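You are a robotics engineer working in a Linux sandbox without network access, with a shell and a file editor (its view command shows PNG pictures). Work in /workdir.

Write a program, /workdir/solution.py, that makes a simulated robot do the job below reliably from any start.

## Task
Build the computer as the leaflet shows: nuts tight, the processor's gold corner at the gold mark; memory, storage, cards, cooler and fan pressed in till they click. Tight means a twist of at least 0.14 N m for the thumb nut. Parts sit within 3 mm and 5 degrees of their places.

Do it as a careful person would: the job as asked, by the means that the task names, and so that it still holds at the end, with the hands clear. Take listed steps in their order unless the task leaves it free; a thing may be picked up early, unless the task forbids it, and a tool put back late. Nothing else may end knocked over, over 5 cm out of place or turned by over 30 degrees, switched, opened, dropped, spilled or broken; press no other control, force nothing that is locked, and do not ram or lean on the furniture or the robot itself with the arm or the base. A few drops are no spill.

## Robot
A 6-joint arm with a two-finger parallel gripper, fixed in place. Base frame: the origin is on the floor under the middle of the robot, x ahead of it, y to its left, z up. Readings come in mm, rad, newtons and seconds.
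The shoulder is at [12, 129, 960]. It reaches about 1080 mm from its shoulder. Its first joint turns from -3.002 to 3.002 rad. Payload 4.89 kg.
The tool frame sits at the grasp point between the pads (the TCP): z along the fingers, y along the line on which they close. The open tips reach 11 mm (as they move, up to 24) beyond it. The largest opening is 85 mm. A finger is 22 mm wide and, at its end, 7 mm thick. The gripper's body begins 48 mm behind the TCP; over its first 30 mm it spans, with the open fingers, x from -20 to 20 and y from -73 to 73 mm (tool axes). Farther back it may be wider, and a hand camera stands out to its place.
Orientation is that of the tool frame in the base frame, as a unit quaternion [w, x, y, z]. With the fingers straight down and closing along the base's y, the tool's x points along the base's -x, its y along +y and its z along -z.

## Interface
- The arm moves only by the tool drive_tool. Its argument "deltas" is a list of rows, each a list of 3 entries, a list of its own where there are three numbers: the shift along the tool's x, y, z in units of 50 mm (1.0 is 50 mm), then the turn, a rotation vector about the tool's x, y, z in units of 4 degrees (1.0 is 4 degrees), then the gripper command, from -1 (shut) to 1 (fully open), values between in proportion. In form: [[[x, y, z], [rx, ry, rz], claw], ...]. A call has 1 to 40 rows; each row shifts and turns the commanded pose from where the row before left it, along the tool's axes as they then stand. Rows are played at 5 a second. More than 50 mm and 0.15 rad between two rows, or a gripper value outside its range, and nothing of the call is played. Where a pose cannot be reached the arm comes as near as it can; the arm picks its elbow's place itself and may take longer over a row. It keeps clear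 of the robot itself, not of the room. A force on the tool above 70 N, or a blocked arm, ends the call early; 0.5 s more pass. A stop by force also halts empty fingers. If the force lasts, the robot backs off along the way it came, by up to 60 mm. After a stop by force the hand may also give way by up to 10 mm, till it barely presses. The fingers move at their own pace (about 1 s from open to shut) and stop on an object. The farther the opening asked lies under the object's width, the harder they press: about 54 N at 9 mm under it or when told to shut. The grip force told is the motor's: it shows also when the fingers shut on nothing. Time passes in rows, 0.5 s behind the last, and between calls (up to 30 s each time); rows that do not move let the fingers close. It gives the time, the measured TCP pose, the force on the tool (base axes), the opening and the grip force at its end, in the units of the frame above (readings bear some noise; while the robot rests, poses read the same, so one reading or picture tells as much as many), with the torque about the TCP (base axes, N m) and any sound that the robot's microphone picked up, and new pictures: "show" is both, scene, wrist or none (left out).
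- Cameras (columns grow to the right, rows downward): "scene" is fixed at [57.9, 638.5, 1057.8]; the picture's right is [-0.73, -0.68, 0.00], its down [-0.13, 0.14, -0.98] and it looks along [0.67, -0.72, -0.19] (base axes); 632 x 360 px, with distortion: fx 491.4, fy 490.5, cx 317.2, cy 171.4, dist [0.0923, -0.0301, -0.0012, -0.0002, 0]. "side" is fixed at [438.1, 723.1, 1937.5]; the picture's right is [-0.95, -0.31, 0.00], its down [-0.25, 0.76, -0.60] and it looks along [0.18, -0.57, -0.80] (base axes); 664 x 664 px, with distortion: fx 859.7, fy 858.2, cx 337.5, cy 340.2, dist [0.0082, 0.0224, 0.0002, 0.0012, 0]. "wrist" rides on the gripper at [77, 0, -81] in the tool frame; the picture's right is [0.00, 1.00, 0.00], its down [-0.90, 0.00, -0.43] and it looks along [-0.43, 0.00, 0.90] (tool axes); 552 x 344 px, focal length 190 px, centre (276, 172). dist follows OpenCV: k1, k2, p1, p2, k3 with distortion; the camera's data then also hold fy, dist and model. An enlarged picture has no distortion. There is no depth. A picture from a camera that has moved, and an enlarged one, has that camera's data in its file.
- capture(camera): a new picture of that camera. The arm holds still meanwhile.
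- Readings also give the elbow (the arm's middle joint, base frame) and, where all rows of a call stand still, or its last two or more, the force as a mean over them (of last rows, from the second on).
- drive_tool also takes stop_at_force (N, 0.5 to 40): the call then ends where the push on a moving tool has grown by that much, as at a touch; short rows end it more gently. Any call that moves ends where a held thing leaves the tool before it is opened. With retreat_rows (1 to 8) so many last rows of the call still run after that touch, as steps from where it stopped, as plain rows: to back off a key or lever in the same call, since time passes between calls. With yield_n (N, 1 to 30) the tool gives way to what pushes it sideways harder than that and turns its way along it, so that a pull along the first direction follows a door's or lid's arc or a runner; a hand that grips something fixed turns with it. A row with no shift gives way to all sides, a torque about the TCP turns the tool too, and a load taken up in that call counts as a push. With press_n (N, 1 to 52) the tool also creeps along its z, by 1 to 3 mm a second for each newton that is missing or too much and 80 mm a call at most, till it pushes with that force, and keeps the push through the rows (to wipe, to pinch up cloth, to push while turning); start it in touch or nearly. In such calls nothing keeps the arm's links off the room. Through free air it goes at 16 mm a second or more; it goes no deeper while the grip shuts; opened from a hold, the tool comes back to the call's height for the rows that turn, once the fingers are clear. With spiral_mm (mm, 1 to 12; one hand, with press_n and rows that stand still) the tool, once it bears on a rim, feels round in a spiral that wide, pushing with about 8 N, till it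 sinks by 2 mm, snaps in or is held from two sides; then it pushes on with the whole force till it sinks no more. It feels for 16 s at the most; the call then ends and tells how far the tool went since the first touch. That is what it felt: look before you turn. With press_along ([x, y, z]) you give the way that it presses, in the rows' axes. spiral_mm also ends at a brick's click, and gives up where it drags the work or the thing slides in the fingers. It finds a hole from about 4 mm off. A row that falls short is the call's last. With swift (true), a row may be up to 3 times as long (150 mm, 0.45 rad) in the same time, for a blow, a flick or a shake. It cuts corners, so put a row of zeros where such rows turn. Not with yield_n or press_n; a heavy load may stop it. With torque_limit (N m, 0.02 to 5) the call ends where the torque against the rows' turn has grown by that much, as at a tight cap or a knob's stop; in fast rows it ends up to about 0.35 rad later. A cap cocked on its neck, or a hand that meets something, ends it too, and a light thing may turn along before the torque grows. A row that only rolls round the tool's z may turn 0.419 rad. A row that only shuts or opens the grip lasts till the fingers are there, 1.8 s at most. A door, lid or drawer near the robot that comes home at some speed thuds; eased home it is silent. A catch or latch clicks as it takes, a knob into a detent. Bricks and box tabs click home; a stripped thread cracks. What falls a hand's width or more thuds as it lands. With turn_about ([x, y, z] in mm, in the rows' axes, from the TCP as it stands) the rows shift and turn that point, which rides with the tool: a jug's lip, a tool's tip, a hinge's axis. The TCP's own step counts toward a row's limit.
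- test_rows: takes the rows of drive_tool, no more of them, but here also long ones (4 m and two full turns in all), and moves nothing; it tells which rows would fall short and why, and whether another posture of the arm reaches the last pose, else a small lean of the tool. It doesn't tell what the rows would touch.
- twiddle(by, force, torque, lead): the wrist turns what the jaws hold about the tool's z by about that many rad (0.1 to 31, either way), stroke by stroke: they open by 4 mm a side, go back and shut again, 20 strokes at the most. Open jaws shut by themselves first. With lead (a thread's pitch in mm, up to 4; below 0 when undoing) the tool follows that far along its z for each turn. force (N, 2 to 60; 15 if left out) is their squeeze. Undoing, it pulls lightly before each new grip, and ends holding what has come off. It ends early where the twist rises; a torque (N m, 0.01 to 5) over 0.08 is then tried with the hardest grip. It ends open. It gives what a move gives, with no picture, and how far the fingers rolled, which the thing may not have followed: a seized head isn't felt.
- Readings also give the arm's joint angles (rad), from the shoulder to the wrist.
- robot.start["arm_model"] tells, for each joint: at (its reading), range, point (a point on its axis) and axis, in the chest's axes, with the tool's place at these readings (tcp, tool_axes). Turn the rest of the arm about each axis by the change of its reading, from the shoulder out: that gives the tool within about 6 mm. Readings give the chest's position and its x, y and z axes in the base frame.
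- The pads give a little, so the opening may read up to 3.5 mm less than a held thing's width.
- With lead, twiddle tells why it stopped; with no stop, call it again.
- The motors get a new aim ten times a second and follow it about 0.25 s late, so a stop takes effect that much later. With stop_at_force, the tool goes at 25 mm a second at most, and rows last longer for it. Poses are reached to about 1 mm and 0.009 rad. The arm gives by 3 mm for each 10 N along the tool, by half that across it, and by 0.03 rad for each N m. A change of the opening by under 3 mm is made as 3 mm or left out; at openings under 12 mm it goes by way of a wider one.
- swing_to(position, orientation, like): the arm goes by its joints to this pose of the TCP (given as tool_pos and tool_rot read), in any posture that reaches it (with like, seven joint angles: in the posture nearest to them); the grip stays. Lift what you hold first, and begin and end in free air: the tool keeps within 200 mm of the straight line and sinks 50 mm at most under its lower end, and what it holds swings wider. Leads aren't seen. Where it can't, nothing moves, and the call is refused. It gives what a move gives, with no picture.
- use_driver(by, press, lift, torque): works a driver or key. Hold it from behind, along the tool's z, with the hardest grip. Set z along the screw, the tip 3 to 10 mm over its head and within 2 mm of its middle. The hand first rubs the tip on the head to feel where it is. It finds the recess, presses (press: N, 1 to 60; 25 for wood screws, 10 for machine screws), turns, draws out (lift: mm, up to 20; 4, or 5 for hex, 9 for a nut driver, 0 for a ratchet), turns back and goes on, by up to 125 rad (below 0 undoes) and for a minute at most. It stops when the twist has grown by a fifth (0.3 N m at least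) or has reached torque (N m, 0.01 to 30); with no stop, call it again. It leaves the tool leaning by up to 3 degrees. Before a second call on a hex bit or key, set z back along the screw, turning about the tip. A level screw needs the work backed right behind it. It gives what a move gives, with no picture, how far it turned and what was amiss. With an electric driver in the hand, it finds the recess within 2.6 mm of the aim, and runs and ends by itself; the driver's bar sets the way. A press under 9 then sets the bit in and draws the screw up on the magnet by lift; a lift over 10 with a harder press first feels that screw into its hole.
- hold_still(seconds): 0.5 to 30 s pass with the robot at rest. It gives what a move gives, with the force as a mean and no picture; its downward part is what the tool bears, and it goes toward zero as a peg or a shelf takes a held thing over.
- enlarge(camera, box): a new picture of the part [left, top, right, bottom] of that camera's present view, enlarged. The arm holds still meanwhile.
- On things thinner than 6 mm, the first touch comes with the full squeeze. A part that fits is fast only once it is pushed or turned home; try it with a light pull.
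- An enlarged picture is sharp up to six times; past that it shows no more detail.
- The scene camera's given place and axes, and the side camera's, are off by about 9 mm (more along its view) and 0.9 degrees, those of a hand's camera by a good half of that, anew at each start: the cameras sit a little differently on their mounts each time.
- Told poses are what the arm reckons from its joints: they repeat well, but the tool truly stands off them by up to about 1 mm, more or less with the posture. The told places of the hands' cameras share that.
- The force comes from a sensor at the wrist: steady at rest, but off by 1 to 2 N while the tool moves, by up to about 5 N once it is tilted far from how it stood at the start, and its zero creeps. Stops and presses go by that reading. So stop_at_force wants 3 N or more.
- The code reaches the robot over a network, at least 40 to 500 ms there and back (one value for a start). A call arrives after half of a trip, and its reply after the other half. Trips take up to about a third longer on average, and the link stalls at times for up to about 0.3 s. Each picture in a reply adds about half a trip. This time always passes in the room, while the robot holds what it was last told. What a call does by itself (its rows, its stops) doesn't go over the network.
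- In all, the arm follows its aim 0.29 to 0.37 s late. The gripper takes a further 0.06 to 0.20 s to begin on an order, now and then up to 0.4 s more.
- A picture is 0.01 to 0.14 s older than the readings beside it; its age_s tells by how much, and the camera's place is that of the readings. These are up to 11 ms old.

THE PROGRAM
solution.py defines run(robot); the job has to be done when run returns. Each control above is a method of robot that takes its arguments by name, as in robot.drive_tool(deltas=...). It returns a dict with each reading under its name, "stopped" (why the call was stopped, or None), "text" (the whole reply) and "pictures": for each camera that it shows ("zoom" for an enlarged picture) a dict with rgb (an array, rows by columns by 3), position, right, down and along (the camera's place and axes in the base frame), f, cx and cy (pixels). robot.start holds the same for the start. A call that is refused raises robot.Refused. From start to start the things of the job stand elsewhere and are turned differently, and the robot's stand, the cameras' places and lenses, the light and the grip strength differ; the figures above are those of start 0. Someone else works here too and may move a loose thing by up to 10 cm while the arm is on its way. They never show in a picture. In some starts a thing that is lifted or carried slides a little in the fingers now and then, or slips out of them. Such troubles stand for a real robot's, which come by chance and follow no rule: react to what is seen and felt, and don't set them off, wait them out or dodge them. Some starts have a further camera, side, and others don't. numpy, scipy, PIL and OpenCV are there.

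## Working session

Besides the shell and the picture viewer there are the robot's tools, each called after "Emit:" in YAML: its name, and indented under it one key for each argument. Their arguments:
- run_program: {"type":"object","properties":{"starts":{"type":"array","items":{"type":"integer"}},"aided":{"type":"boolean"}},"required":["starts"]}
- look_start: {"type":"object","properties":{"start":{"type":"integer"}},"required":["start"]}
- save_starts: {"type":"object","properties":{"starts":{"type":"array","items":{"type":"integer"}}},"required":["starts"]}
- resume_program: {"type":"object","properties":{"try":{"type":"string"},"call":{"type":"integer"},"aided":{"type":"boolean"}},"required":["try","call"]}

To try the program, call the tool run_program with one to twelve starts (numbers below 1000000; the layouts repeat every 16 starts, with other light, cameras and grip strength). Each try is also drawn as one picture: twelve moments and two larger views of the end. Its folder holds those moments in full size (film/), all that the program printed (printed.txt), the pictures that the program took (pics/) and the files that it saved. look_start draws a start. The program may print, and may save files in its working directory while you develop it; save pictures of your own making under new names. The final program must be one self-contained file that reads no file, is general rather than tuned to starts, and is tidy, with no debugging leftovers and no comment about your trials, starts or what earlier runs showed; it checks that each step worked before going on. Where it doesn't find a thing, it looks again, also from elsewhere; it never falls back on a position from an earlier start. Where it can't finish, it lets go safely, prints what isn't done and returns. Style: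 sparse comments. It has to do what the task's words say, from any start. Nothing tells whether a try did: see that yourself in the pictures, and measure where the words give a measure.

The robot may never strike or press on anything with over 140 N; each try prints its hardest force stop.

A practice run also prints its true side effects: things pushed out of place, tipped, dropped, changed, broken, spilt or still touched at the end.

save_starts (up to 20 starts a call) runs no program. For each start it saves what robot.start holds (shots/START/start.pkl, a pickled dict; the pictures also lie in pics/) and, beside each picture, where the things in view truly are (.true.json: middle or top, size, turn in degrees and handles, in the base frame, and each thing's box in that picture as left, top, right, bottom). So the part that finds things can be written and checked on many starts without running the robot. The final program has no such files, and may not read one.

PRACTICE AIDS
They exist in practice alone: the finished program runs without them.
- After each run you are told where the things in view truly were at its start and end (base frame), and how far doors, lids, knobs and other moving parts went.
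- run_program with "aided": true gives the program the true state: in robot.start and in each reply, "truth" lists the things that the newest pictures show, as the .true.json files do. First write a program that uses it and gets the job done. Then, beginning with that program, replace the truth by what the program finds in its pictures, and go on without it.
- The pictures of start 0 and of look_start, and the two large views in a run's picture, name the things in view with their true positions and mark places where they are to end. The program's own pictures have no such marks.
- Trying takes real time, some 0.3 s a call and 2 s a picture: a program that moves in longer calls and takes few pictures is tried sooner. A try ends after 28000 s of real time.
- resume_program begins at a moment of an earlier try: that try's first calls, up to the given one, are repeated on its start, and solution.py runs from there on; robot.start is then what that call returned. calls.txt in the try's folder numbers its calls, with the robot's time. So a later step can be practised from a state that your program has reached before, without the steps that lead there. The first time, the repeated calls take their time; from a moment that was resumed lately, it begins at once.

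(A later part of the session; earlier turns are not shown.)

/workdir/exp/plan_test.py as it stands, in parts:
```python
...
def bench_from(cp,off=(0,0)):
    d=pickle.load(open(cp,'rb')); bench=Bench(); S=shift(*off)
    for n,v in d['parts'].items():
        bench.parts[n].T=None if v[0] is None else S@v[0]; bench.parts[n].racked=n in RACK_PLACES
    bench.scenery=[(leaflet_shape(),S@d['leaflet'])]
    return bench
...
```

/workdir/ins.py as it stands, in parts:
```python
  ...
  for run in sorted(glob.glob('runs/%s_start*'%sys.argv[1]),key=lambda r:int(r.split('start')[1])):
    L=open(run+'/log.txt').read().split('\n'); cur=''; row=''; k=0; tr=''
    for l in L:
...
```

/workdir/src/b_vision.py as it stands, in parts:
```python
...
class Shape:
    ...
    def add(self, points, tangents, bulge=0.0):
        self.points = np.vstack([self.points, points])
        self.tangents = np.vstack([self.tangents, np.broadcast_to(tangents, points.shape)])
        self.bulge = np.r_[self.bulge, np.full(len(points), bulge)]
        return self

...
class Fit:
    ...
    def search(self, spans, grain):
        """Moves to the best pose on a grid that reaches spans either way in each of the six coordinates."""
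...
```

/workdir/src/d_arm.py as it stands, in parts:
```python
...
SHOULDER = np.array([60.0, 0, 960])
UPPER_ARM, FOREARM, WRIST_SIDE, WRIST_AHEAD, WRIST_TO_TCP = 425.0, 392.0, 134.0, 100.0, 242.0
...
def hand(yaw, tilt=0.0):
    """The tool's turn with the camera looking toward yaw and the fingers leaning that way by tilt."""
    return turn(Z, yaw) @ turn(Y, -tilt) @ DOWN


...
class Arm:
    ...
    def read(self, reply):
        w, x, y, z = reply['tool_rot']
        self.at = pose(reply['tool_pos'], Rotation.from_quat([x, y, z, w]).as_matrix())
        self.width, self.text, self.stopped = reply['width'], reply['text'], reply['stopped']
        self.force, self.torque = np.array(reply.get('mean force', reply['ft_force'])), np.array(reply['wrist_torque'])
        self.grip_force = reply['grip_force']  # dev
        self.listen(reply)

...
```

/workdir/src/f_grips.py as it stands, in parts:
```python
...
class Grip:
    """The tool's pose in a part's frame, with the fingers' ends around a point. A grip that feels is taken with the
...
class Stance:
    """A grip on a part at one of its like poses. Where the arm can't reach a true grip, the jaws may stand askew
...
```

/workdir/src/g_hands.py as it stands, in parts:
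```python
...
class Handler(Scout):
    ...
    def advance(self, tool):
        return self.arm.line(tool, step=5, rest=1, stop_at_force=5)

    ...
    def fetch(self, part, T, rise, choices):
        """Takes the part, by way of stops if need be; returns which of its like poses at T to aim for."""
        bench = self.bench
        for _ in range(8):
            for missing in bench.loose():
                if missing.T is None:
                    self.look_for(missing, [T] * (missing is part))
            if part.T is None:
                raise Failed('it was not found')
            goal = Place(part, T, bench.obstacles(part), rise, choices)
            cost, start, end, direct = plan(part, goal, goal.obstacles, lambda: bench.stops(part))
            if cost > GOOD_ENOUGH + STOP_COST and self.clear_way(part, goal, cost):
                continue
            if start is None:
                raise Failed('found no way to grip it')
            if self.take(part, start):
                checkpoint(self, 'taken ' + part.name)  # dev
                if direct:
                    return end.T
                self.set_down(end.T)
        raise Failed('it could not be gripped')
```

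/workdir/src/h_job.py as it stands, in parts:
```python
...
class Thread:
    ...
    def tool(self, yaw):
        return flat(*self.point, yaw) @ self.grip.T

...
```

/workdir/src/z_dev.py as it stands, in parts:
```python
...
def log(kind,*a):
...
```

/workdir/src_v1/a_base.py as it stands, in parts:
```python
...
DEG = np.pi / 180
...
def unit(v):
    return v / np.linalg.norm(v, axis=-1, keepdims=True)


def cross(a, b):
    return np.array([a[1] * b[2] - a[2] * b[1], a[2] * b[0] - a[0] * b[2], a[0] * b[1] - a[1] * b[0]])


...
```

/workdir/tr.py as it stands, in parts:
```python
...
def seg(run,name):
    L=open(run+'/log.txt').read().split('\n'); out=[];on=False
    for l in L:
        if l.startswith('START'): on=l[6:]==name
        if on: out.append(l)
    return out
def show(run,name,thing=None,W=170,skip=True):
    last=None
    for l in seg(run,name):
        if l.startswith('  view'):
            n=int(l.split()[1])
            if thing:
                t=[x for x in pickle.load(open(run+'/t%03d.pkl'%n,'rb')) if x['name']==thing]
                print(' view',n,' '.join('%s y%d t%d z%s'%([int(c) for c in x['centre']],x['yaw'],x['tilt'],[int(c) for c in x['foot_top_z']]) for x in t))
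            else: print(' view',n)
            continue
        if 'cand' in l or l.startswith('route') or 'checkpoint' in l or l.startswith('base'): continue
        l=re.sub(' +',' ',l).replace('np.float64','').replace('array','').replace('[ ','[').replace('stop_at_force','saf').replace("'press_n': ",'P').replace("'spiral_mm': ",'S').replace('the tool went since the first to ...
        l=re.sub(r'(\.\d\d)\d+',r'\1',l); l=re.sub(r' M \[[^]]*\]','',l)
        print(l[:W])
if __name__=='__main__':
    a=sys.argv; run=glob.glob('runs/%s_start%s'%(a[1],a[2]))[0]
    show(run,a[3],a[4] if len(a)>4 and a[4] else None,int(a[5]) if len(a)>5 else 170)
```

```bash
cd /workdir; cat > ctx.py <<'E'
import sys,re,glob
# ctx.py RUN START regex before after [max] [width]
a=sys.argv; L=open(glob.glob('runs/%s_start%s'%(a[1],a[2]))[0]+'/log.txt').read().split('\n')
L=[l for l in L if not(l.startswith('    cand') or l.startswith('  view') or 'checkpoint' in l or l.startswith('route'))]
n=0; W=int(a[7]) if len(a)>7 else 190
for i,l in enumerate(L):
    if re.search(a[3],l):
        for x in L[max(0,i-int(a[4])):i+int(a[5])+1]:
            x=re.sub(' +',' ',x).replace('np.float64','').replace('array','').replace('[ ','[').replace('stop_at_force','saf').replace("'press_n': ",'P').replace("'spiral_mm': ",'S').replace('the tool went since the first touch','went')
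            x=re.sub(r'(\.\d\d)\d+',r'\1',x); x=re.sub(r' M \[[^]]*\]','',x); print(x[:W])
        print('--'); n+=1
        if n>=(int(a[6]) if len(a)>6 else 1): break
E
grep -h "force stop\|above 70\|stops so far" runs/022_start45/log.txt | head -3 | cut -c1-300; grep -c "" runs/022_start45/log.txt; grep -ho "stopped[^|]*" runs/022_start*/log.txt | sed 's/[0-9.]\+/N/g' | sort | uniq -c | sort -rn | cut -c1-220
```

```text
2295
    621 stopped in row N: touch
     44 stopped in row N: it sank and bears again, or is held from two sides; the commanded pose is now the measured one
     21 stopped on its way')
     18 stopped in row N: the held thing left the tool; the commanded pose is now the measured one
     14 stopped in row N: the force on the tool passed its limit at N N (the readings are from after the stop); the commanded pose is now the measured one
      6 stopped in row N: the torque grew by the amount asked; the commanded pose is now the measured one
```

```bash
cd /workdir; for s in 34 36 37 38 42 45; do echo "=== $s"; python3 ctx.py 022 $s "passed its limit" 3 1 5 200; done
```

```text
=== 34
 #473 1055.0 n3 at [906.8 -134.2 800.5] e [-0.1 -0.2 0.5] [-2 -2 -5] F [-0.3 -1. -0.6] w 36.8 g 50 
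 #474 1056.6 n4 at [907.4 -134.2 794.8] e [0.5 -0.2 4.8] [-2 -2 -5] F [0. -0.8 0.7] w 36.8 g 50 {'saf': 5} stopped in row 4: touch
TOUCH processor height 0.8
 #475 1067.2 n8 at [907.7 -135.7 797.8] e [0.8 -1.6 3. ] [3 -3 10] F [-0.1 -2.2 7.5] w 0.0 g 39 {P10.4, S3} went: [0.6, -1.4, 3.0] | stopped in row 8: the force on the tool passed its limit at 81 N (t
MISHAP processor Lost('it slipped from the fingers')
--
 #1467 3124.4 n7 at [924.3 -546.3 812.3] e [0.7 0.6 0.7] [4 3 6] F [-3.1 0.6 -3.4] w 25.6 g 0 {'saf': 5} 
 #1468 3126.2 n2 at [921.9 -546.4 811.3] e [-1.7 0.5 -0.3] [-6 1 -50] F [8.4 -6.1 -3.7] w 16.4 g 48 
 #1469 3128.2 n6 at [921.8 -545.2 812.7] e [-1.8 1.7 -30.9] [8 28 -51] F [40.4 -20.2 -45. ] w 15.2 g 49 
 #1470 3130.8 n19 at [919.3 -533.8 807.7] e [51.3 -172.9 -44.6] [59 7 -1349] F [105.3 -53.5 3.8] w 13.2 g 51 stopped in row 4: the force on the tool passed its limit at 142 N (the readings are from af
MISHAP drive Failed('the arm was stopped on its way')
--
 #1498 3205.0 n7 at [924.1 -526.6 811. ] e [-0.7 0.5 -0.5] [1 -2 0] F [-3. 0.6 -3.3] w 22.8 g 0 {'saf': 5} 
 #1499 3206.8 n2 at [922.5 -526.4 811. ] e [-2.3 0.7 -0.5] [-1 0 -48] F [5.1 -3.6 -3.6] w 13.2 g 48 
 #1500 3208.8 n6 at [922.4 -526.3 812.2] e [-2.4 0.8 -31.3] [12 26 -46] F [32.2 -13.2 -47.4] w 12.4 g 50 
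 #1501 3210.5 n19 at [921.8 -523.5 812.7] e [54.1 -162.5 -39.4] [8 41 -1309] F [52.8 -23.5 -8.7] w 11.6 g 50 stopped in row 5: the force on the tool passed its limit at 106 N (the readings are from af
MISHAP drive Failed('the arm was stopped on its way')
--
 #1528 3283.8 n7 at [923.2 -525.7 811.4] e [-1. -0.3 -0.5] [1 -1 1] F [-3.5 0.7 -3.6] w 23.6 g 0 {'saf': 5} 
 #1529 3285.6 n2 at [922.4 -525.7 811.5] e [-1.8 -0.3 -0.4] [-7 -1 -47] F [6.8 -3.7 -3.6] w 13.2 g 49 
 #1530 3287.6 n6 at [922.2 -525.4 812.6] e [-2. -0. -31.3] [10 26 -47] F [31.7 -12.9 -46.6] w 12.4 g 50 
 #1531 3289.1 n18 at [921.7 -523.1 813.4] e [52.9 -162. -38.8] [15 45 -1306] F [48.9 -21.7 -4.7] w 11.2 g 50 stopped in row 5: the force on the tool passed its limit at 112 N (the readings are from af
MISHAP drive Failed('the arm was stopped on its way')
--
 #1558 3364.9 n7 at [924. -522.4 811.9] e [-0.7 0. 0.4] [2 -1 -1] F [-3.8 0.6 -3.3] w 22.0 g 0 {'saf': 5} 
 #1559 3366.7 n2 at [922.5 -521.9 811.8] e [-2.2 0.5 0.3] [-2 -5 -47] F [10.1 -5.7 -3.5] w 11.6 g 49 
 #1560 3368.6 n6 at [922.3 -521.3 812.9] e [-2.4 1.1 -30.6] [10 20 -45] F [36.2 -16.2 -46.8] w 11.2 g 50 
 #1561 3370.1 n19 at [922. -517.4 812.8] e [54.1 -156.1 -40.1] [16 47 -1330] F [44.3 -14.5 -15.7] w 10.8 g 50 stopped in row 5: the force on the tool passed its limit at 116 N (the readings are from a
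MISHAP drive Failed('the arm was stopped on its way')
--
=== 36
 #86 171.9 n4 at [964.5 -105. 806.7] e [0.2 -0.5 -0.2] [3 -4 -2] F [0.1 0.4 0.1] w 12.8 g 52 
 #87 173.3 n10 at [964.3 -104.6 802.3] e [0. -0.1 30.9] [3 -4 -2] F [0.3 0.6 -0.1] w 12.8 g 52 {'saf': 5} stopped in row 4: touch
TOUCH spacer 3 height 26.9
 #88 177.7 n8 at [963.5 -105. 776.3] e [-0.9 -0.4 -26. ] [2 -3 -1] F [-1.4 1.1 4.5] w 12.8 g 51 {P11.1, S3} went: [-0.5, -0.6, 0.3] | stopped in row 8: the force on the tool passed its limit at 70 N (
 #89 178.8 n2 at [964. -104.8 776.4] e [0.7 0.1 0.1] [0 0 0] F [0.6 -0.2 0.9] w 12.8 g 52 {P1.1} 
--
held power supply [6. 0.7 -21.7 0.9 -286.1 -2.5] [6. 0.7 -21. 0.6 -272.3 -1.8] sup 0.87 0.86 gain 0.00 [115] 
TRUE power supply vs nominal [0.1 0.6 -21.7] vs hold [1.2 -0.1 2. ] tilt 0
 #1474 2958.2 n4 at [873.2 -158.5 833.9] e [-0.9 -0.7 13.1] [-7 -16 4] F [-15.3 1.4 59.5] w 41.6 g 51 
 #1475 2959.2 n2 at [874.5 -158.6 832.5] e [0.4 -0.8 11.7] [-8 0 0] F [-3.6 0.1 7.4] w 42.9 g 51 stopped in row 2: the force on the tool passed its limit at 90 N (the readings are from after the stop)
MISHAP power supply Failed('the arm was stopped on its way')
--
=== 37
 #1525 2764.3 n2 at [577.2 -423.2 818.8] e [-0.3 -3.8 4.9] [-16 1 0] F [-12.5 -13. 46.9] w 79.9 g 52 
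 #1526 2765.6 n2 at [577.5 -421.3 817.9] e [0. -1.9 4. ] [-9 0 1] F [-13.3 -16.2 55.1] w 79.9 g 52 
 #1527 2766.7 n2 at [577.8 -419.5 817.7] e [0.3 -0.1 3.8] [-2 1 -3] F [-14.1 -15.6 62.9] w 80.5 g 53 
 #1528 2767.8 n10 at [579.4 -419.9 817.7] e [1.9 -0.5 33.8] [8 2 -2] F [-0.9 1.4 4. ] w 80.5 g 52 {'saf': 4} stopped in row 2: the force on the tool passed its limit at 72 N (the readings are from aft
 #1529 2769.9 n2 at [579.4 -419.9 818. ] e [0. 0. 0.3] [-1 1 -3] F [0.2 0.8 2. ] w 85.1 g 0 
--
=== 38
held spacer 3 [-1.3 -0.5 -0.7 -1.9 -2.5 1.1] [-1.5 -0.5 -0.7 -1.3 12.2 0.9] sup 1.00 1.00 gain 0.00 [86, 13] 
TRUE spacer 3 vs nominal [0.2 -0.1 -1. ] vs hold [1.6 0.4 -0.3] tilt 0
 #75 164.8 n4 at [1012.1 -152.9 808.3] e [-0.2 0.4 0.1] [-4 -2 3] F [-0.1 -0.2 -1.2] w 12.9 g 52 
 #76 167.6 n10 at [1012.5 -152.8 777.3] e [0.2 0.5 4.6] [-2 -2 3] F [0.1 -0.1 0.6] w 12.9 g 52 {'saf': 5} stopped in row 10: the force on the tool passed its limit at 70 N (the readings are from after
TOUCH spacer 3 height 0.6
--
 #1615 3242.3 n15 at [1004.3 -364.2 841. ] e [-0.3 0.1 -0.7] [-3 0 0] F [-1.7 1.8 -2.7] w 38.0 g 0 {'saf': 5} 
confirm graphics card [-1.85 2.81 2.54 0.01 0.03 0.01] sup 0.74 q 0.67 680
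 #1617 3244.8 n7 at [1013. -381.5 819.6] e [-1.5 0.4 -0.9] [4 -3 3] F [-0.7 3.1 -2.2] w 38.0 g 0 {'saf': 5} 
 #1618 3248.0 n2 at [1011.9 -368.4 822.3] e [-2.6 13.5 1.8] [9 -87 -143] F [23.6 -2.3 -2.8] w 23.2 g 51 stopped in row 2: the force on the tool passed its limit at 118 N (the readings are from after t
 #1619 3249.5 n6 at [1010.4 -366.4 823.1] e [6. -0.9 -31.2] [3 -21 -36] F [63.9 -16.4 -6.3] w 21.7 g 52 stopped in row 2: the force on the tool passed its limit at 82 N (the readings are from after th
--
confirm graphics card [-1.85 2.81 2.54 0.01 0.03 0.01] sup 0.74 q 0.67 680
 #1617 3244.8 n7 at [1013. -381.5 819.6] e [-1.5 0.4 -0.9] [4 -3 3] F [-0.7 3.1 -2.2] w 38.0 g 0 {'saf': 5} 
 #1618 3248.0 n2 at [1011.9 -368.4 822.3] e [-2.6 13.5 1.8] [9 -87 -143] F [23.6 -2.3 -2.8] w 23.2 g 51 stopped in row 2: the force on the tool passed its limit at 118 N (the readings are from after t
 #1619 3249.5 n6 at [1010.4 -366.4 823.1] e [6. -0.9 -31.2] [3 -21 -36] F [63.9 -16.4 -6.3] w 21.7 g 52 stopped in row 2: the force on the tool passed its limit at 82 N (the readings are from after th
MISHAP graphics card Failed('it could not be lifted')
--
=== 42
 #94 187.6 n4 at [817. 92.9 804. ] e [0.3 -0.2 0.5] [4 7 -9] F [-0.2 -0.2 0.3] w 12.8 g 61 
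 #95 188.9 n10 at [816.9 93.2 800.7] e [0.2 0.1 32.7] [4 7 -9] F [0.1 -0.2 0.3] w 12.8 g 60 {'saf': 5} stopped in row 3: touch
TOUCH spacer 4 height 28.7
 #96 197.8 n8 at [815.7 93.5 774.8] e [-1.1 0.5 -25.9] [0 -13 6] F [-2. 1.5 5.8] w 12.8 g 60 {P11.3, S3} went: [-0.4, -0.2, 0.3] | stopped in row 8: the force on the tool passed its limit at 70 N (the
 #97 198.4 n2 at [815.3 93.8 774.3] e [-0.2 0.1 -0.5] [0 2 0] F [-7.1 0.7 18.1] w 12.8 g 61 {P1.3} stopped in row 1: the force on the tool passed its limit at 70 N (the readings are from after the sto
--
 #95 188.9 n10 at [816.9 93.2 800.7] e [0.2 0.1 32.7] [4 7 -9] F [0.1 -0.2 0.3] w 12.8 g 60 {'saf': 5} stopped in row 3: touch
TOUCH spacer 4 height 28.7
 #96 197.8 n8 at [815.7 93.5 774.8] e [-1.1 0.5 -25.9] [0 -13 6] F [-2. 1.5 5.8] w 12.8 g 60 {P11.3, S3} went: [-0.4, -0.2, 0.3] | stopped in row 8: the force on the tool passed its limit at 70 N (the
 #97 198.4 n2 at [815.3 93.8 774.3] e [-0.2 0.1 -0.5] [0 2 0] F [-7.1 0.7 18.1] w 12.8 g 61 {P1.3} stopped in row 1: the force on the tool passed its limit at 70 N (the readings are from after the sto
 #98 199.9 n4 at [815.2 93.7 774.8] e [0.9 -0.2 0.5] [0 0 0] F [0. 0. 0.] w 12.8 g 61 {P1.3} 
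--
=== 45
confirm graphics card [-0.4 0.65 0.54 0. -0. 0. ] sup 0.73 q 0.59 722
 #971 2370.7 n7 at [968.3 -447.2 812.1] e [-0.4 -0.5 0.3] [1 -1 -5] F [0.6 2.7 0.2] w 36.0 g 0 {'saf': 5} 
 #972 2372.4 n2 at [965.8 -446.3 813.2] e [-2.9 0.4 1.4] [1 -5 -72] F [13.8 -2.3 0.9] w 25.7 g 69 
 #973 2376.0 n6 at [962.5 -439.2 810.9] e [-6.2 7.5 -32.9] [67 -146 -299] F [55.1 -18.5 -0.5] w 16.1 g 71 stopped in row 5: the force on the tool passed its limit at 175 N (the readings are from after
MISHAP graphics card Failed('it could not be lifted')
--
```

```bash
cd /workdir; python3 - <<'E'
import glob,re
for b in ('020','022'):
  for run in sorted(glob.glob('runs/%s_start*'%b),key=lambda r:int(r.split('start')[1])):
    L=open(run+'/log.txt').read().split('\n'); seen=set()
    for i,l in enumerate(L):
        m=re.match(r'PLAN (graphics card|drive|network card|memory stick \d) \((.*), (-?\d+)\) ',l)
        if m and int(m.group(3))!=0 and m.group(1) not in seen:
            seen.add(m.group(1))
            print(run[5:],'L%d'%(int(run[-2:])%16),l[5:90]); k=0
            for x in L[i+1:i+40]:
                g=re.match(r'  #\d+ [\d.]+ n(\d+) at (\[.*?\]) e (\[.*?\]) (\[.*?\]) F (\[.*?\]) M (\[.*?\]) w ([\d.]+) g (\d+)',x)
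                if g and int(g.group(8))>20:
                    print('     ',re.sub(' +',' ',' '.join(g.groups()[2:]))); k+=1
                    if k==3: break
E
```

```text
020_start18 L2 graphics card (((-36, -7.3, 59), 0, 52), 18) 18.6 True 0
      [-1.2 0.8 0.2] [ 1 -12 -29] [ 6. 0.2 -0.3] [-0.08 0.06 -1.15] 24.9 52
      [ -1. 0.2 -10.1] [ 25 -11 -31] [ 10.8 -1.9 -14.9] [ 0.49 -0.22 -1.25] 23.9 52
      [-11.4 -4.3 1.3] [-23 8 29] [ 2.4 -0.5 -1.9] [ 0.09 0.23 -0.21] 18.8 52
020_start18 L2 drive (((-30, 0, 58), 0, 52), 8) 11.9 True 0
020_start20 L4 graphics card (((5, -7.3, 59), 0, 52), 4) 8.5 True 0
020_start22 L6 network card (((0, -1.5, 50), 0, 38), 6) 8.7 True 0
      [-0.5 0.3 0.1] [ -7 -15 -41] [12.5 -1.7 -1.6] [-0.32 -0.07 -1.53] 6.4 58
      [ -0.6 0.2 -19.2] [ 2 -7 -39] [ 26.5 -4.7 -28.6] [-0.28 -0.22 -1.59] 6.4 58
      [-11.7 -5.7 19.2] [-3 7 40] [ 1.5 0.4 -1.3] [-0.08 0.19 -0.13] 4.8 58
020_start22 L6 drive (((-30, 0, 58), 0, 45), 14) 15.1 True 0
      [-2. 0.4 -0.7] [ 1 -3 -51] [12.3 -2.9 -1.4] [-0.09 0.31 -2.01] 13.1 61
      [ -2.1 0.4 -20.2] [ 8 13 -51] [ 33.8 -8.8 -29.9] [-0.24 0.4 -2.12] 13.1 61
020_start29 L13 graphics card (((-36, -7.3, 59), 0, 52), 10) 13.9 True 0
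      [-0.4 1. -0.7] [ 4 -15 -27] [2.1 3. 0.2] [-0.09 -0.56 -0.71] 20.4 56
      [-0.2 1.1 -1.2] [ 5 -2 6] [-3. 3.7 -1.8] [-0.2 -0.18 0.22] 18.8 57
      [ 2.6 0.4 -0.7] [-6 0 -5] [-3.1 3.7 -1.2] [-0.15 -0.2 0.34] 18.5 57
022_start34 L2 graphics card (([-10, -7, 66], [0.7, 0.0, -0.7], 'y'), 26) 15.7 True
      [-1.6 0.7 1. ] [ -1 0 -40] [-0.7 0.4 -3.1] [-0.32 -0.39 -0.99] 29.2 50
      [ -3.3 -3.1 -11. ] [ 7 13 -27] [ -1. -6.6 -22.2] [-0.24 -0.27 -0.62] 20.0 50
      [ 134. -379. 43.1] [ 3 1 556] [-3.4 -0.2 -3.9] [-0.31 -0.5 0.34] 0.0 40
022_start34 L2 drive (([0, 0, 58], [0.7, 0.0, -0.7], 'y'), 16) 11.1 True
      [-1.7 0.5 -0.3] [ -6 1 -50] [ 8.4 -6.1 -3.7] [-0.62 -0.14 -1.4 ] 16.4 48
      [ -1.8 1.7 -30.9] [ 8 28 -51] [ 40.4 -20.2 -45. ] [-0.76 0.06 -1.61] 15.2 49
      [ 51.3 -172.9 -44.6] [ 59 7 -1349] [105.3 -53.5 3.8] [-0.33 -0.36 -1.65] 13.2 51
022_start36 L4 graphics card (([5, -7, 59], [0.6, 0.0, -0.8], 'y'), 6) 7.4 True
      [-1. -0.1 0.4] [ 1 -5 -33] [ 4.2 0.2 -0.3] [-0.02 0. -1.16] 17.6 52
      [ 1.2 -0.7 0. ] [1 3 0] [ 1.8 0.6 -2. ] [-0.07 0.17 -0.15] 16.0 51
      [ 0.9 -0.9 -0. ] [-2 1 4] [ 1.6 0.3 -2. ] [-0.03 0.14 -0.1 ] 16.0 52
022_start37 L5 memory stick 1 (([42, 0, 30], [-0.1, 0.0, -1.0], 'y'), 32) 16.5 True
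      [-0.3 0.5 -0.1] [ 0 -3 4] [1. 0.7 1.6] [-0.55 0.12 -0.11] 40.3 52
      [-0.1 0.6 -0.1] [ 0 -3 4] [ 0.4 0.6 -5.8] [-0.06 0.1 0. ] 40.3 52
      [-1.6 0.7 -1. ] [-3 0 5] [ 0.1 0.5 -5.2] [-0.07 0.03 0. ] 40.3 51
022_start38 L6 network card (([0, -2, 50], [0.6, 0.0, -0.8], 'y'), 18) 11.3 True
      [-0.2 -0.4 0.2] [ -4 -6 -40] [ 5.2 -0.3 -1.1] [-0.29 -0.23 -1.15] 6.5 50
      [ -0.6 0.3 -16.8] [ 15 5 -34] [ 8.7 0.7 -26.9] [-0.03 -0.48 -1.02] 6.1 50
      [ 1.1 -0.1 -0.5] [-2 -1 -5] [-0.9 1.5 -0.8] [-0.18 -0.1 0.08] 4.9 48
022_start38 L6 graphics card (([-10, -7, 59], [0.7, 0.0, -0.7], 'y'), 32) 17.5 True
      [-1.4 1.9 -0.3] [ 3 -3 -38] [ 2.4 2.8 -2.9] [-0.18 -0.39 -1.22] 37.6 42
022_start38 L6 drive (([0, 0, 58], [0.7, 0.0, -0.7], 'y'), 20) 12.2 True
      [-1.8 -0.9 0.8] [-12 -6 -55] [12.8 -4. -2.7] [-0.71 -0.02 -1.7 ] 19.8 49
022_start39 L7 memory stick 2 (([-42, 0, 30], [0.0, 0.0, -1.0], 'y'), 8) 17.0 True
      [-0. -0. -0.1] [ 3 -2 -1] [-0.4 -0.4 0.1] [-0.01 -0.02 0.01] 6.1 54
      [0.7 0.1 0.1] [ 3 -2 -1] [-0.6 -0.2 -0.8] [-0.03 -0.05 -0.01] 6.1 54
      [ 0.3 -0.4 -0.7] [-5 0 3] [-0.4 -0.3 -0.4] [-0.03 0. 0. ] 6.1 54
022_start41 L9 graphics card (([5, -7, 59], [0.7, 0.0, -0.7], 'y'), 4) 7.9 True
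      [-1.3 0.8 1.2] [ 2 -13 -33] [ 3.2 -2.3 -0.7] [ 0.02 -0.51 -1.17] 16.4 70
      [0.6 0.6 0.7] [ 2 -2 2] [-1.3 -0.6 -2.8] [-0.08 -0.2 0.14] 16.1 70
      [-0.7 -0.2 1.2] [-1 -2 1] [-1.2 -0.8 -2.1] [ 0.01 -0.19 0.15] 15.7 70
022_start45 L13 graphics card (([5, -7, 59], [0.7, 0.0, -0.7], 'y'), 18) 11.9 True
      [-2.9 0.4 1.4] [ 1 -5 -72] [13.8 -2.3 0.9] [-0.04 0.18 -2.48] 25.7 69
      [ -6.2 7.5 -32.9] [ 67 -146 -299] [ 55.1 -18.5 -0.5] [-0.19 0.39 -0.3 ] 16.1 71
      [-0.5 -0.1 1.7] [ 3 -4 -3] [28.5 -8.6 -0.5] [-0.09 0.09 -0.23] 16.1 71
```

```bash
cd /workdir; cat exp/plan_test.py | head -40; cat exp/mock.py; cat exp/mockall.sh
```

```text
from dev import *
import dev
def bench_from(cp,off=(0,0)):
    d=pickle.load(open(cp,'rb')); bench=Bench(); S=shift(*off)
    for n,v in d['parts'].items():
        bench.parts[n].T=None if v[0] is None else S@v[0]; bench.parts[n].racked=n in RACK_PLACES
    bench.scenery=[(leaflet_shape(),S@d['leaflet'])]
    return bench
def goal_place(bench,s,obs=None):
    p=bench.parts[s.name]; obs=bench.obstacles(p) if obs is None else obs
    return Place(p,bench.parts[s.base].T@s.T,obs,s.depth+12,[g for g in usable(p) if g.seats])
def planall(cp,off=(0,0),lim=5):
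    bench=bench_from(cp,off); out=[]
    for s in make_seats():
        p=bench.parts[s.name]; g=goal_place(bench,s); t=time.time()
        c,a,b,direct=plan(p,g,g.obstacles,lambda:bench.stops(p)); t=time.time()-t
        if c>lim or t>3: out.append('%s %.1f %s %s %s %.0fs'%(s.name,c,a and a.grip.label,a and round(a.angle/DEG),'' if direct else 'STOP',t))
        p.T=g.T; p.racked=False
    return out
"""kinematic mock: checks plans, routes and reach without pictures"""
from dev import *
import dev, traceback
from exp.plan_test import bench_from
class Fake:
    class Refused(Exception): pass
    def __init__(s): s.T=pose((444.8,284.7,1085.5))@DOWN; s.w=85.; s.t=0; s.calls=0; s.b=None; s.grabw=0; s.worst=(99,''); s.turned=0; s.tq=0; s.F=0; s.tag=''
    def reply(s,stopped=None,text=''):
        x,y,z,w=Rotation.from_matrix(s.T[:3,:3]).as_quat()
        return dict(tool_rot=[w,x,y,z],tool_pos=s.T[:3,3],width=s.w,text=text,stopped=stopped,ft_force=[0.,0.,s.F],wrist_torque=[0.,0.,s.tq*(s.w<=s.grabw)],grip_force=0)
    def drive_tool(s,deltas,**o):
        s.calls+=1; s.t+=.8; b=s.b; text=''; s.F=o.get('press_n',0)
        assert 1<=len(deltas)<=40
        for d,r,c in deltas:
            d=np.array(d)*50; r=np.array(r)*4*DEG; lim=.419 if np.abs(r[:2]).max()<1e-3 else .15
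            if np.linalg.norm(d)>50 or np.linalg.norm(r)>lim: raise s.Refused('row %s %s'%(d,r))
            A=s.T; s.T=s.T@nudge(np.r_[d,r]); s.t+=.2; want=(c+1)*42.5; s.w=max(want,s.grabw) if want<s.grabw else want
            p=posture(s.T)
            if p is None or abs(p[0][5])>3.05: print('   UNREACH',s.tag,s.T[:3,3].round(),s.T[:3,2].round(2))
            if s.tag.startswith('tighten') and want<s.grabw:
                s.turned-=wrap(yaw_of(s.T@inv(A))); s.tq=max(0,(s.turned-38)*.3)
                if 'torque_limit' in o and s.tq>.25: return s.reply('torque')
            if s.floor is not None and b.held is not None and 'stop_at_force' in o and (s.T@b.hold)[2,3]<s.floor:
                s.T=raised(s.T,s.floor-(s.T@b.hold)[2,3]); return s.reply('touch')
            if p is not None and 'stop_at_force' not in o and 'press_n' not in o and not s.tag.startswith('tighten'):
                c=clearance(robot_boxes(s.T,s.w),b.bench.obstacles(b.held,s.target),5)
                if c<s.worst[0]: s.worst=(round(c,1),s.tag)
        if o.get('press_n',0)>30 and s.clicks: text='heard: snap'; s.clicks=False
        return s.reply(None,text)
class Mock(Builder):
    def __init__(s,bench):
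        f=Fake(); f.floor=f.target=None; f.clicks=False; pic=dict(rgb=np.zeros((9,9,3)),f=1,cx=0,cy=0,position=(0,0,0),right=X,down=Y,along=Z)
        f.start=dict(f.reply(),pictures=dict(wrist=pic,scene=pic)); super().__init__(f); s.f=f; f.b=s; s.bench=bench; s.legs=[]
        s.arm.look_at=lambda *a:None
    def confirm(s,*a): return True
    def review(s,v): pass
    def refit_held(s,v): s.held.T=s.arm.at@s.hold
    def sight(s,seat,part,goal,T): return [],goal
    def inspect(s,*a): pass
    def touch_down(s,part,st): s.arm.line(st.tool(),stop_at_force=3); return True
    def take(s,part,st):
        s.f.tag='take '+part.name; s.f.target=part; s.legs.append((part.name,st.grip.label,round(st.angle/DEG))); return super().take(part,st)
    def close_on(s,part,st): s.f.grabw=st.grip.width; return super().close_on(part,st)
    def set_down(s,goal): s.f.tag='set_down '+s.held.name; s.f.floor=goal[2,3]; super().set_down(goal); s.f.floor=None
    def insert(s,seat,goal):
        s.f.tag='insert '+seat.name; s.f.floor=goal[2,3]+(6 if 'nut' in seat.name else 0); s.f.clicks=seat.clicks; r=super().insert(seat,goal); s.f.floor=None; return r
    def tighten(s,part,th): s.f.tag='tighten '+part.name; s.f.turned=0; super().tighten(part,th); s.f.tq=0
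CPS={int(r[-2:])%16:sorted(glob.glob(r+'/cp*.pkl'))[0] for r in glob.glob('/workdir/runs/020_start*')}
def whole(k):
    b=Mock(bench_from(CPS[k])); t0=time.time()
    def say(*a):
        if a[0] in('MISHAP','REGRIP') or (a[0]=='route' and a[3]<-2): print('  ',*a,b.f.tag)
    dev.say=say
    for s in b.seats:
        try: b.complete(s)
        except Failed as e: print('  FAILED',e); b.withdraw(); b.bench.parts[s.name].fixed=True
    b.withdraw()
    extra=[l[0] for l,m in zip(b.legs,b.legs[1:]) if l[0]==m[0]]+(['PSU moved'] if sum(l[0]=='power supply' for l in b.legs)>1 else [])
    print('layout',k,'time %.0f calls %d cpu %.0f'%(b.f.t,b.f.calls,time.time()-t0),'worst',b.f.worst,extra,flush=True)
for ks in "0,1,2,3,4,5" "6,8,9,12,13,14"; do (python3 - > /tmp/m_$ks.txt 2>&1 <<F
from exp.mock import *
for k in ($ks): whole(k)
F
) & done; wait; cat /tmp/m_*.txt | uniq | cut -c1-200 | head -70
```

```bash
cd /workdir; python3 - <<'E'
from exp.mock import *
# spare reach as a function of twist, best over grip point and tilt
def spare_of(T):
    z=T[:3,2]; wrist=T[:3,3]-WRIST_TO_TCP*z-SHOULDER; radius=np.hypot(*wrist[:2]); pan=np.arctan2(wrist[1],wrist[0])-np.arcsin(WRIST_SIDE/radius)
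    left=np.array([-np.sin(pan),np.cos(pan),0]); ahead=unit(cross(z,left)); return 817-np.linalg.norm(wrist-WRIST_AHEAD*ahead-WRIST_SIDE*left)
for k in (9,4,13,2,6):
    bench=bench_from(CPS[k])
    for name,pts,w in (('network card',[(x,-1.5,50) for x in (0,-9)],4.6),('graphics card',[(x,-7.3,z) for x in (5,-10,-25,-36) for z in (59,)],16.3),('drive',[(x,0,60) for x in (0,-30,-40)],7)):
        p=bench.parts[name]; out=[]
        for pt in pts:
            row=[]
            for tw in (0,4,8,12,16,24,32):
                best=(-99,0)
                for tilt in range(0,80,4):
                    g=Grip(pt,hand(0,tilt*DEG),w,8,0); T=p.T if (p.T@g.T)[1,2]<=0 else None
                    st=Stance(g,p.T,Z*tw*DEG); best=max(best,(spare_of(st.tool()),tilt))
                row.append('%4.0f@%2d'%best)
            print('L%d'%k,name[:4],'%4d'%pt[0],' '.join(row),p.T[:2,3].round())
E
```

```text
L9 netw    0   65@52   74@52   84@52   93@52  101@52  118@52  133@56 [ 873. -449.]
L9 netw   -9   68@52   77@52   87@52   96@52  105@52  121@52  136@56 [ 873. -449.]
L9 grap    5   -1@52    9@52   18@52   27@52   36@52   52@56   67@56 [ 929. -499.]
L9 grap  -10    5@52   15@52   24@52   33@52   42@52   58@56   73@56 [ 929. -499.]
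L9 grap  -25   10@52   20@52   29@52   39@52   47@52   64@56   79@56 [ 929. -499.]
L9 grap  -36   14@52   24@52   33@52   43@52   51@52   68@56   83@56 [ 929. -499.]
L9 driv    0   22@52   31@52   40@52   49@52   57@52   73@56   87@56 [ 874. -554.]
L9 driv  -30   35@52   44@52   54@52   62@52   71@52   87@56  101@56 [ 874. -554.]
L9 driv  -40   39@52   49@52   58@52   67@52   75@52   91@56  106@56 [ 874. -554.]
L4 netw    0   53@48   64@48   74@48   84@52   93@52  111@52  128@52 [ 925. -299.]
L4 netw   -9   54@48   65@48   75@48   85@48   95@52  113@52  130@52 [ 925. -299.]
L4 grap    5   -6@52    5@52   15@52   25@52   34@52   52@52   68@56 [ 980. -349.]
L4 grap  -10   -3@52    8@52   18@52   28@52   37@52   55@52   72@56 [ 980. -349.]
L4 grap  -25    0@52   11@52   21@52   31@52   41@52   59@52   75@52 [ 980. -349.]
L4 grap  -36    2@52   13@52   23@52   33@52   43@52   61@52   78@52 [ 980. -349.]
L4 driv    0   28@52   38@52   48@52   58@52   67@52   84@52  100@56 [ 925. -404.]
L4 driv  -30   36@52   47@52   56@52   66@52   75@52   93@52  109@56 [ 925. -404.]
L4 driv  -40   39@52   49@52   59@52   69@52   78@52   95@52  112@56 [ 925. -404.]
L13 netw    0   32@52   42@52   52@52   61@52   70@52   87@52  103@56 [ 924. -400.]
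L13 netw   -9   35@52   45@52   54@52   64@52   73@52   90@52  106@56 [ 924. -400.]
L13 grap    5  -31@52  -21@52  -11@52   -2@52    7@52   24@56   39@56 [ 979. -449.]
L13 grap  -10  -26@52  -16@52   -7@52    3@52   12@52   29@52   45@56 [ 979. -449.]
L13 grap  -25  -22@52  -12@52   -2@52    7@52   16@52   34@52   50@56 [ 979. -449.]
L13 grap  -36  -19@52   -9@52    1@52   11@52   20@52   37@52   53@56 [ 979. -449.]
L13 driv    0   -4@52    6@52   15@52   24@52   33@52   49@56   64@56 [ 924. -505.]
L13 driv  -30    7@52   17@52   27@52   36@52   44@52   61@56   76@56 [ 924. -505.]
L13 driv  -40   11@52   21@52   30@52   39@52   48@52   65@56   80@56 [ 924. -505.]
L2 netw    0   15@52   25@52   35@52   44@52   53@52   69@52   84@56 [ 925. -450.]
L2 netw   -9   18@52   28@52   38@52   47@52   56@52   72@52   88@56 [ 925. -450.]
L2 grap    5  -49@52  -40@52  -30@52  -21@52  -13@52    4@56   19@56 [ 981. -499.]
L2 grap  -10  -44@52  -34@52  -25@52  -16@52   -7@52   10@56   25@56 [ 981. -499.]
L2 grap  -25  -39@52  -29@52  -20@52  -10@52   -2@52   15@56   31@56 [ 981. -499.]
L2 grap  -36  -35@52  -25@52  -16@52   -7@52    2@52   19@56   35@56 [ 981. -499.]
L2 driv    0  -25@52  -16@52   -7@52    2@52   10@52   26@56   40@56 [ 926. -555.]
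L2 driv  -30  -13@52   -3@52    6@52   15@52   23@52   39@56   54@56 [ 926. -555.]
L2 driv  -40   -9@52    1@52   10@52   19@52   27@52   44@56   58@56 [ 926. -555.]
L6 netw    0   -6@48    5@52   15@52   24@52   34@52   51@52   68@52 [ 975. -350.]
L6 netw   -9   -4@48    7@52   17@52   26@52   36@52   54@52   70@52 [ 975. -350.]
L6 grap    5  -66@52  -56@52  -46@52  -36@52  -27@52  -10@52    7@56 [1030. -400.]
L6 grap  -10  -62@52  -52@52  -42@52  -32@52  -23@52   -6@52   11@56 [1030. -400.]
L6 grap  -25  -59@52  -48@52  -38@52  -29@52  -19@52   -2@52   15@56 [1030. -400.]
L6 grap  -36  -57@52  -46@52  -36@52  -26@52  -17@52    1@52   18@56 [1030. -400.]
L6 driv    0  -35@52  -25@52  -15@52   -6@52    3@52   20@56   36@56 [ 975. -455.]
L6 driv  -30  -25@52  -15@52   -6@52    4@52   13@52   30@52   46@56 [ 975. -455.]
L6 driv  -40  -23@52  -12@52   -3@52    7@52   16@52   33@52   49@56 [ 975. -455.]
```

```bash
cd /workdir; cat > sp.py <<'E'
import glob,re,sys
from tr import seg
for name in sys.argv[2].split(','):
  for run in sorted(glob.glob('runs/%s_start*'%sys.argv[1]),key=lambda r:int(r.split('start')[1])):
    L=seg(run,name); out=[]; k=0; z0=0
    for l in L:
        if l.startswith('PLAN'): out=[re.sub(r' +',' ',l[len(name)+6:]).replace('0.0','0').replace(', ',',')[:34]]
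        if l.startswith('held'): hd=re.sub(r' +',' ',l[l.index('['):l.index(']')+1])+(' SLID' if 'SLID' in l else '')
        m=re.match(r'  #\d+ ([\d.]+) n(\d+) at \[(.*?)\] e \[(.*?)\] \[(.*?)\] F \[(.*?)\]',l)
        if l.startswith('TOUCH'): out+= [hd,'T'+l.split()[-1]]
        if l.startswith('SLIDE'): out.append('s'+l.split()[-1])
        if m and 'spiral' in l: out.append('spiral %s r[%s]'%(re.sub(r'.*touch: ','',l.split('}')[-1]).split('|')[0].strip(),re.sub(' +',' ',m.group(5)))+' held'*('sank and' in l)+' LIMIT'*('limit' in l))
        if m and 'snap' in l: out.append('snap@%s'%m.group(6).split()[2])
        if m and 'pop' in l: out.append('POP')
        if l.startswith('RESULT'):
            out.append('=> '+l.split()[-1]); k+=1
            if k>=int(sys.argv[3]): break
        if l.startswith('INSPECT') : break
    print(run[-2:],name[:3]+name[-1],' '.join(out)[:int(sys.argv[4]) if len(sys.argv)>4 else 200])
E
python3 sp.py 022 "processor,storage module,cooler" 1
```

```text
32 pror (([0,0,12],[0,0,-1.0],'y'),0) 0.6  [ 0.5 -0.4 0.3 7.7 0.6 1.5] T1.9 spiral [0.0, -0.8, -2.5] r[ 1 -1 -2] held => -0.6
34 pror (([0,0,12],[0,0,-1.0],'y'),0) 0.5 
36 pror (([0,0,12],[0,0,-1.0],'y'),0) 0.6  [-0.1 -0.2 -0.8 12.6 4.5 4.3] T0.1 spiral [-0.8, -0.1, 0.1] r[ 4 -6 -5] held => -0.1
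37 pror (([0,0,12],[0,0,-1.0],'y'),0) 0.5  [ 0. -0.9 -0.9 6.7 7.1 2.8] T1.3 spiral [-0.1, 0.0, -0.4] r[ 3 -1 -1] held => -0.1
38 pror (([0,0,12],[0,0,-1.0],'y'),0) 0.6  [ 0.5 1.1 -1.9 4.7 -9.3 -0.2] T1.1 spiral [0.8, 0.4, -0.5] r[-2 6 5] held => 0.2
39 pror (([0,0,12],[0,0,-1.0],'y'),0) 0.6  [ 1.3 -0.9 -1.3 -1.9 -12.2 4.5] T0.7 spiral [-0.2, -0.9, 0.3] r[ 5 -5 2] held => 0.7
41 pror (([0,0,12],[0,0,-1.0],'y'),0) 0.5  [ 0. 1.3 -0.4 10.6 -1.8 0.9] T1.8 spiral [0.9, -0.2, -1.8] r[-19 7 -1] held => 0.2
42 pror (([0,0,12],[0,0,-1.0],'y'),0) 0.6  [ 0. -0.9 -0.8 1.7 6.9 -0.5] T0.2 spiral [-1.0, -0.1, 0.5] r[ 8 -3 1] => 0.2
43 pror (([0,0,12],[0,0,-1.0],'y'),0) 0.5  [ 0.1 -0.9 -1.4 -11.2 -6.3 1.5] T-0.2 spiral [-0.8, 0.1, -0.1] r[ -7 -13 -1] held => -0.2
44 pror (([0,0,12],[0,0,-1.0],'y'),0) 0.6  [ 1.3 -0.4 -1. 11.9 9.6 3.6] T0.8 spiral [0.5, 0.5, 0.0] r[ 8 7 -25] => 0.7
45 pror (([0,0,12],[0,0,-1.0],'y'),0) 0.6 
47 pror (([0,0,12],[0,0,-1.0],'y'),0) 0.5  [ 0.1 -0.5 -2. -0.6 -8.9 0.8] T1.9 spiral [-0.9, -0.8, -0.1] r[ 5 -2 1] held => 0.1
32 stoe (([0,0,17],[0,0,-1.0],'y'),0) 0.7  [-0.8 -0.1 0.5 4.1 1.2 -2.2] T0.5 snap@15.6 => -1.0
34 stoe (([0,0,17],[0,0,-1.0],'y'),0) 0.5  [ 0.1 0.5 -0.4 -2.2 -1.9 0.9] T1.9 snap@50.7 => -2.5
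36 stoe (([-28,0,17],[0.1,0,-1.0],'y'),0)  [ 0.2 0.2 -1.1 1.4 -8.5 -0.1] T1.4 snap@49.7 => 0.2
37 stoe (([0,0,17],[0,0,-1.0],'y'),0) 0.6  [-1.5 -0.9 -1.2 6.3 -0.4 -1.3] T1.0 snap@15.8 => 0.0
38 stoe (([0,0,14],[0,0.3,-1.0],'x'),0) 7. [ 1.9 0.3 -0.8 -0. -11.7 0. ] T0.8 snap@48.4 => -1.7
39 stoe (([0,0,17],[0,0,-1.0],'y'),0) 0.8  [ 0.2 -0.9 -1.1 11.1 0.6 -2.1] T2.6 spiral [1.0, -0.2, 0.2] r[-5 26 2] => 2.9
41 stoe (([0,0,17],[0,0,-1.0],'y'),2) 3.6  [ 1.7 -0.5 -1.4 10. 2.1 -3.4] T4.6 spiral [-2.1, 3.3, -3.3] r[43 4 8] held snap@8.3 => 1.6
42 stoe (([14,0,17],[0,0,-1.0],'y'),0) 2.0 [ 0.2 -0.7 2.7 1.5 -77.6 -0.8] T0.4 snap@14.8 => -1.1
43 stoe (([-14,0,17],[0,0,-1.0],'y'),0) 1. [-0.2 -0.5 -0.2 8.6 -8.7 -3.5] T1.2 snap@31.5 => -0.5
44 stoe None inf True
45 stoe (([0,0,14],[0,0,-1.0],'x'),0) 6.2  [ 0.4 0.3 -0.2 -1.3 -3.9 0.4] T0.7 snap@33.4 POP => -0.7
47 stoe (([-14,0,17],[0,0,-1.0],'y'),0) 1. [ 1.7 -0.6 -2.8 14.4 0.8 0.2] T3.8 spiral [-0.3, 0.9, -1.1] r[-20 -7 2] held snap@6. => 2.4
32 coor (([0,0,90],[-0,-0.3,-1.0],'x'),0) 
34 coor (([0,0,90],[0,0,-1.0],'x'),0) 0.6  [-0.7 -0.2 0.9 8.5 -1.9 16.2] T6.1 snap@27.6 => 4.7
36 coor (([0,0,90],[0,0,-1.0],'x'),0) 0.2  [-0.1 0.5 0.2 8.5 -4.1 -0.1] T1.7 snap@27.7 => 0.5
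37 coor (([0,0,90],[0,0,-1.0],'x'),0) 0.6  [-0.4 -0. 0.4 -4.4 -4.8 -7.7] T11.5 spiral [0.0, 0.1, -0.8] r[ -4 5 -12] => 11.6
38 coor (([0,0,90],[0,0.1,-1.0],'x'),0) 1. [-0.5 -0.4 1.7 3.5 4.8 -2.8] T5.6 snap@41.7 => -1.3
39 coor (([0,0,90],[0,0,-1.0],'x'),0) 0.6  [ 1.5 -0.2 -0. -11.2 -3. -0.6] T2.1 snap@26.9 => 1.0
41 coor (([0,0,90],[0,0,-1.0],'x'),0) 0.1  [-0.5 0.1 0.6 -3.4 1.8 4.9] T6.0 snap@21.1 => -0.8
42 coor (([0,12,90],[-0,-0.5,-0.9],'x'),0) [-0.2 0.4 0.2 8.3 -5.8 -8.5] SLID T10.2 spiral [0.6, 1.1, -6.5] r[-32 10 6] held snap@32.7 => 2.2
43 coor (([0,24,90],[0,-0.4,-0.9],'x'),2)  [-0.2 -0.8 0.3 -9.8 5.7 0.5] T3.1 snap@31.8 => 1.8
44 coor (([0,0,90],[-0,-0.6,-0.8],'x'),0)  [-0. -0.6 -0.3 -4.3 10.7 -7.5] T6.1 snap@27.7 => -0.4
45 coor (([0,0,90],[0,0,-1.0],'x'),0) 0.6  [ 1.3 -0.1 2.6 -0.8 5.9 -2.8] T2.1 snap@26.8 => 0.6
47 coor (([0,12,90],[-0,-0.5,-0.9],'x'),0) [ 0.2 0.6 -1. -1.6 5.1 -6.8] T6.4 snap@42.2 => -5.4
```

```bash
cd /workdir; python3 ctx.py 022 44 "START graphics" 0 24 1 170; python3 ctx.py 022 43 "START graphics" 0 18 1 170
```

```text
START graphics card
PLAN graphics card (([5, -7, 59], [0.0, 0.0, -1.0], 'y'), 0) 0.5 True
 #1782 3278.6 n17 at [329.3 -761.4 909.9] e [-0.2 -0.1 -0.7] [-2 4 0] F [0.6 -2.3 -0.8] w 26.4 g 0 
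confirm graphics card [-0.58 -0.02 0.78 -0. 0. -0. ] sup 0.97 q 0.92 583
 #1784 3282.4 n14 at [329.4 -760.5 846.4] e [0.5 0.8 0. ] [-2 4 0] F [0.4 -2.2 -0.4] w 26.4 g 0 {'saf': 5} 
confirm graphics card [0.08 -0.16 0.21 -0. 0. -0. ] sup 0.96 q 0.91 584
 #1786 3284.9 n7 at [329. -760.6 816.6] e [0. 0.8 -0. ] [-2 4 0] F [0.5 -1.3 -0.5] w 26.4 g 0 {'saf': 5} 
 #1787 3286.6 n2 at [329. -760.7 816.6] e [0. 0.7 -0. ] [-3 3 0] F [0.7 -1.5 -0.6] w 15.8 g 62 
 #1788 3288.6 n6 at [329.1 -760.2 848.4] e [0.1 1.2 -0.2] [1 3 0] F [0.1 -1.7 -2.5] w 15.8 g 61 
 #1789 3296.3 n34 at [479.3 -378.9 865.7] e [0.6 1.3 0.8] [4 0 -1] F [-0.2 -2.1 -1.8] w 15.5 g 62 
base mainboard [0.6 -0.3 -0.3 -1.2 1.2 1.5] sup 0.89 625
register [0.9 -1. 2.2 -3.8 0.2 0.7] sup 0.67 863
held graphics card [-0.9 -0.4 0.3 -24.4 8.1 0.3] [-0.9 -0.4 0.3 -25.8 8. 0.1] sup 0.77 0.77 gain 0.00 [573, 511] 
 #1792 3298.7 n2 at [479.4 -380.9 864.6] e [0.4 -0.2 -0.3] [-1 4 -3] F [0.4 -1.6 -1.5] w 15.5 g 62 
base mainboard [0.6 0. -0.3 -0.9 1.1 2. ] sup 0.89 627
register [1.2 -1.1 2. -2.5 0.4 -1.4] sup 0.66 875
held graphics card [-1. -0.1 0.4 -30.7 8.7 0.2] [-1.4 0.2 -0. -60.8 -5.3 -0.7] sup 0.75 0.78 gain 0.30 [563, 515] SLID
 #1795 3301.2 n2 at [479.7 -380.2 864.5] e [0.3 0.5 -0.1] [-4 1 -2] F [0. -1.3 -2.4] w 15.5 g 62 
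base mainboard [0.5 0.1 -0.4 -1. 1. 1.8] sup 0.88 615
register [1.3 -1.1 2.2 -3.5 0.4 -0. ] sup 0.69 869
held graphics card [-1.4 0.1 -0.1 -61.7 -0.6 -0.8] [-1.4 0.1 -0.1 -61.7 0.2 -0.8] sup 0.78 0.78 gain 0.00 [902, 515] 
 #1798 3304.1 n4 at [479.6 -380.9 851.7] e [-0. -0.3 -0.7] [-1 -3 -4] F [-0.1 -2.6 -2.5] w 15.5 g 62 
 #1799 3305.3 n6 at [479.8 -380.8 851.1] e [0.2 -0.2 15.3] [-2 -6 -1] F [0.2 -2.2 -0.5] w 15.5 g 62 {'saf': 5} stopped in row 3: touch
TOUCH graphics card height 11.4
 #1800 3306.9 n4 at [479.9 -381. 851.1] e [0.3 -0.4 0.1] [0 -4 0] F [-0.9 -0.6 8.1] w 15.5 g 62 {P11.5} 
--
START graphics card
PLAN graphics card (([5, -7, 59], [0.1, 0.0, -1.0], 'y'), 0) 1.0 True
 #1503 2716.0 n15 at [822.1 -488. 911.4] e [-0.1 -0. 0.3] [0 -2 -2] F [0.4 0.1 1. ] w 26.1 g 0 
confirm graphics card [-1.23 -1.14 0.03 -0. 0. 0. ] sup 0.97 q 0.92 609
 #1505 2720.0 n15 at [820.5 -498.4 846.3] e [-0.4 -0.2 -0.4] [2 -2 -3] F [0.3 0.4 1.2] w 26.1 g 0 {'saf': 5} 
confirm graphics card [-0. -0.06 0.09 -0. -0. 0. ] sup 0.94 q 0.89 630
 #1507 2722.3 n7 at [820.6 -502.7 816.6] e [-0.3 -0.3 -0.5] [2 -2 -4] F [0.2 0.3 1.3] w 26.1 g 0 {'saf': 5} 
 #1508 2724.1 n2 at [821. -502.7 816.7] e [0.1 -0.3 -0.4] [1 -3 -3] F [1. 0.4 1.6] w 15.9 g 62 
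 #1509 2726.0 n6 at [820.3 -502.6 848.2] e [-0.6 -0.2 -0.9] [2 -2 -4] F [0.2 0.3 -1.1] w 15.9 g 63 
 #1510 2734.5 n38 at [655.2 -128.4 864.7] e [-0.4 -0.5 -0.6] [1 0 1] F [0.1 0.1 -0.3] w 15.7 g 63 
base mainboard [-0.1 -0.2 -0.4 -0.3 0.5 -1.7] sup 0.85 506
register [1.3 -2.3 1.2 -1.2 1.2 0.5] sup 0.64 838
held graphics card [0.9 -0.6 -0.6 -25.5 0.3 0.1] [1.1 -0.6 -0.6 -27.7 0.4 0.4] sup 0.73 0.75 gain 0.00 [585, 528] 
 #1513 2736.9 n2 at [656.3 -128.2 864.6] e [-0.2 0.3 -0.2] [-3 -1 -3] F [0.2 0.5 -0.4] w 15.7 g 62 
base mainboard [-0.1 -0.3 -0.6 -0.1 1.1 -2.6] sup 0.81 589
register [2.7 -1.9 1.2 -3.6 1.3 1.6] sup 0.62 857
held graphics card [1.5 -0.6 -1.7 -40.3 -3.6 4.3] [2.8 -0.6 -1.9 -47.8 -5.5 5.4] sup 0.68 0.68 gain 0.13 [579, 535] 
 #1516 2739.7 n4 at [656.3 -129.9 851.2] e [-0.4 -0.6 -0.4] [4 1 3] F [-0.1 0.6 0.5] w 15.7 g 62 
 #1517 2740.8 n6 at [656.5 -129.8 851.2] e [-0.2 -0.5 16.2] [4 1 3] F [0.1 0.2 1.2] w 15.7 g 63 {'saf': 5} stopped in row 3: touch
--
```

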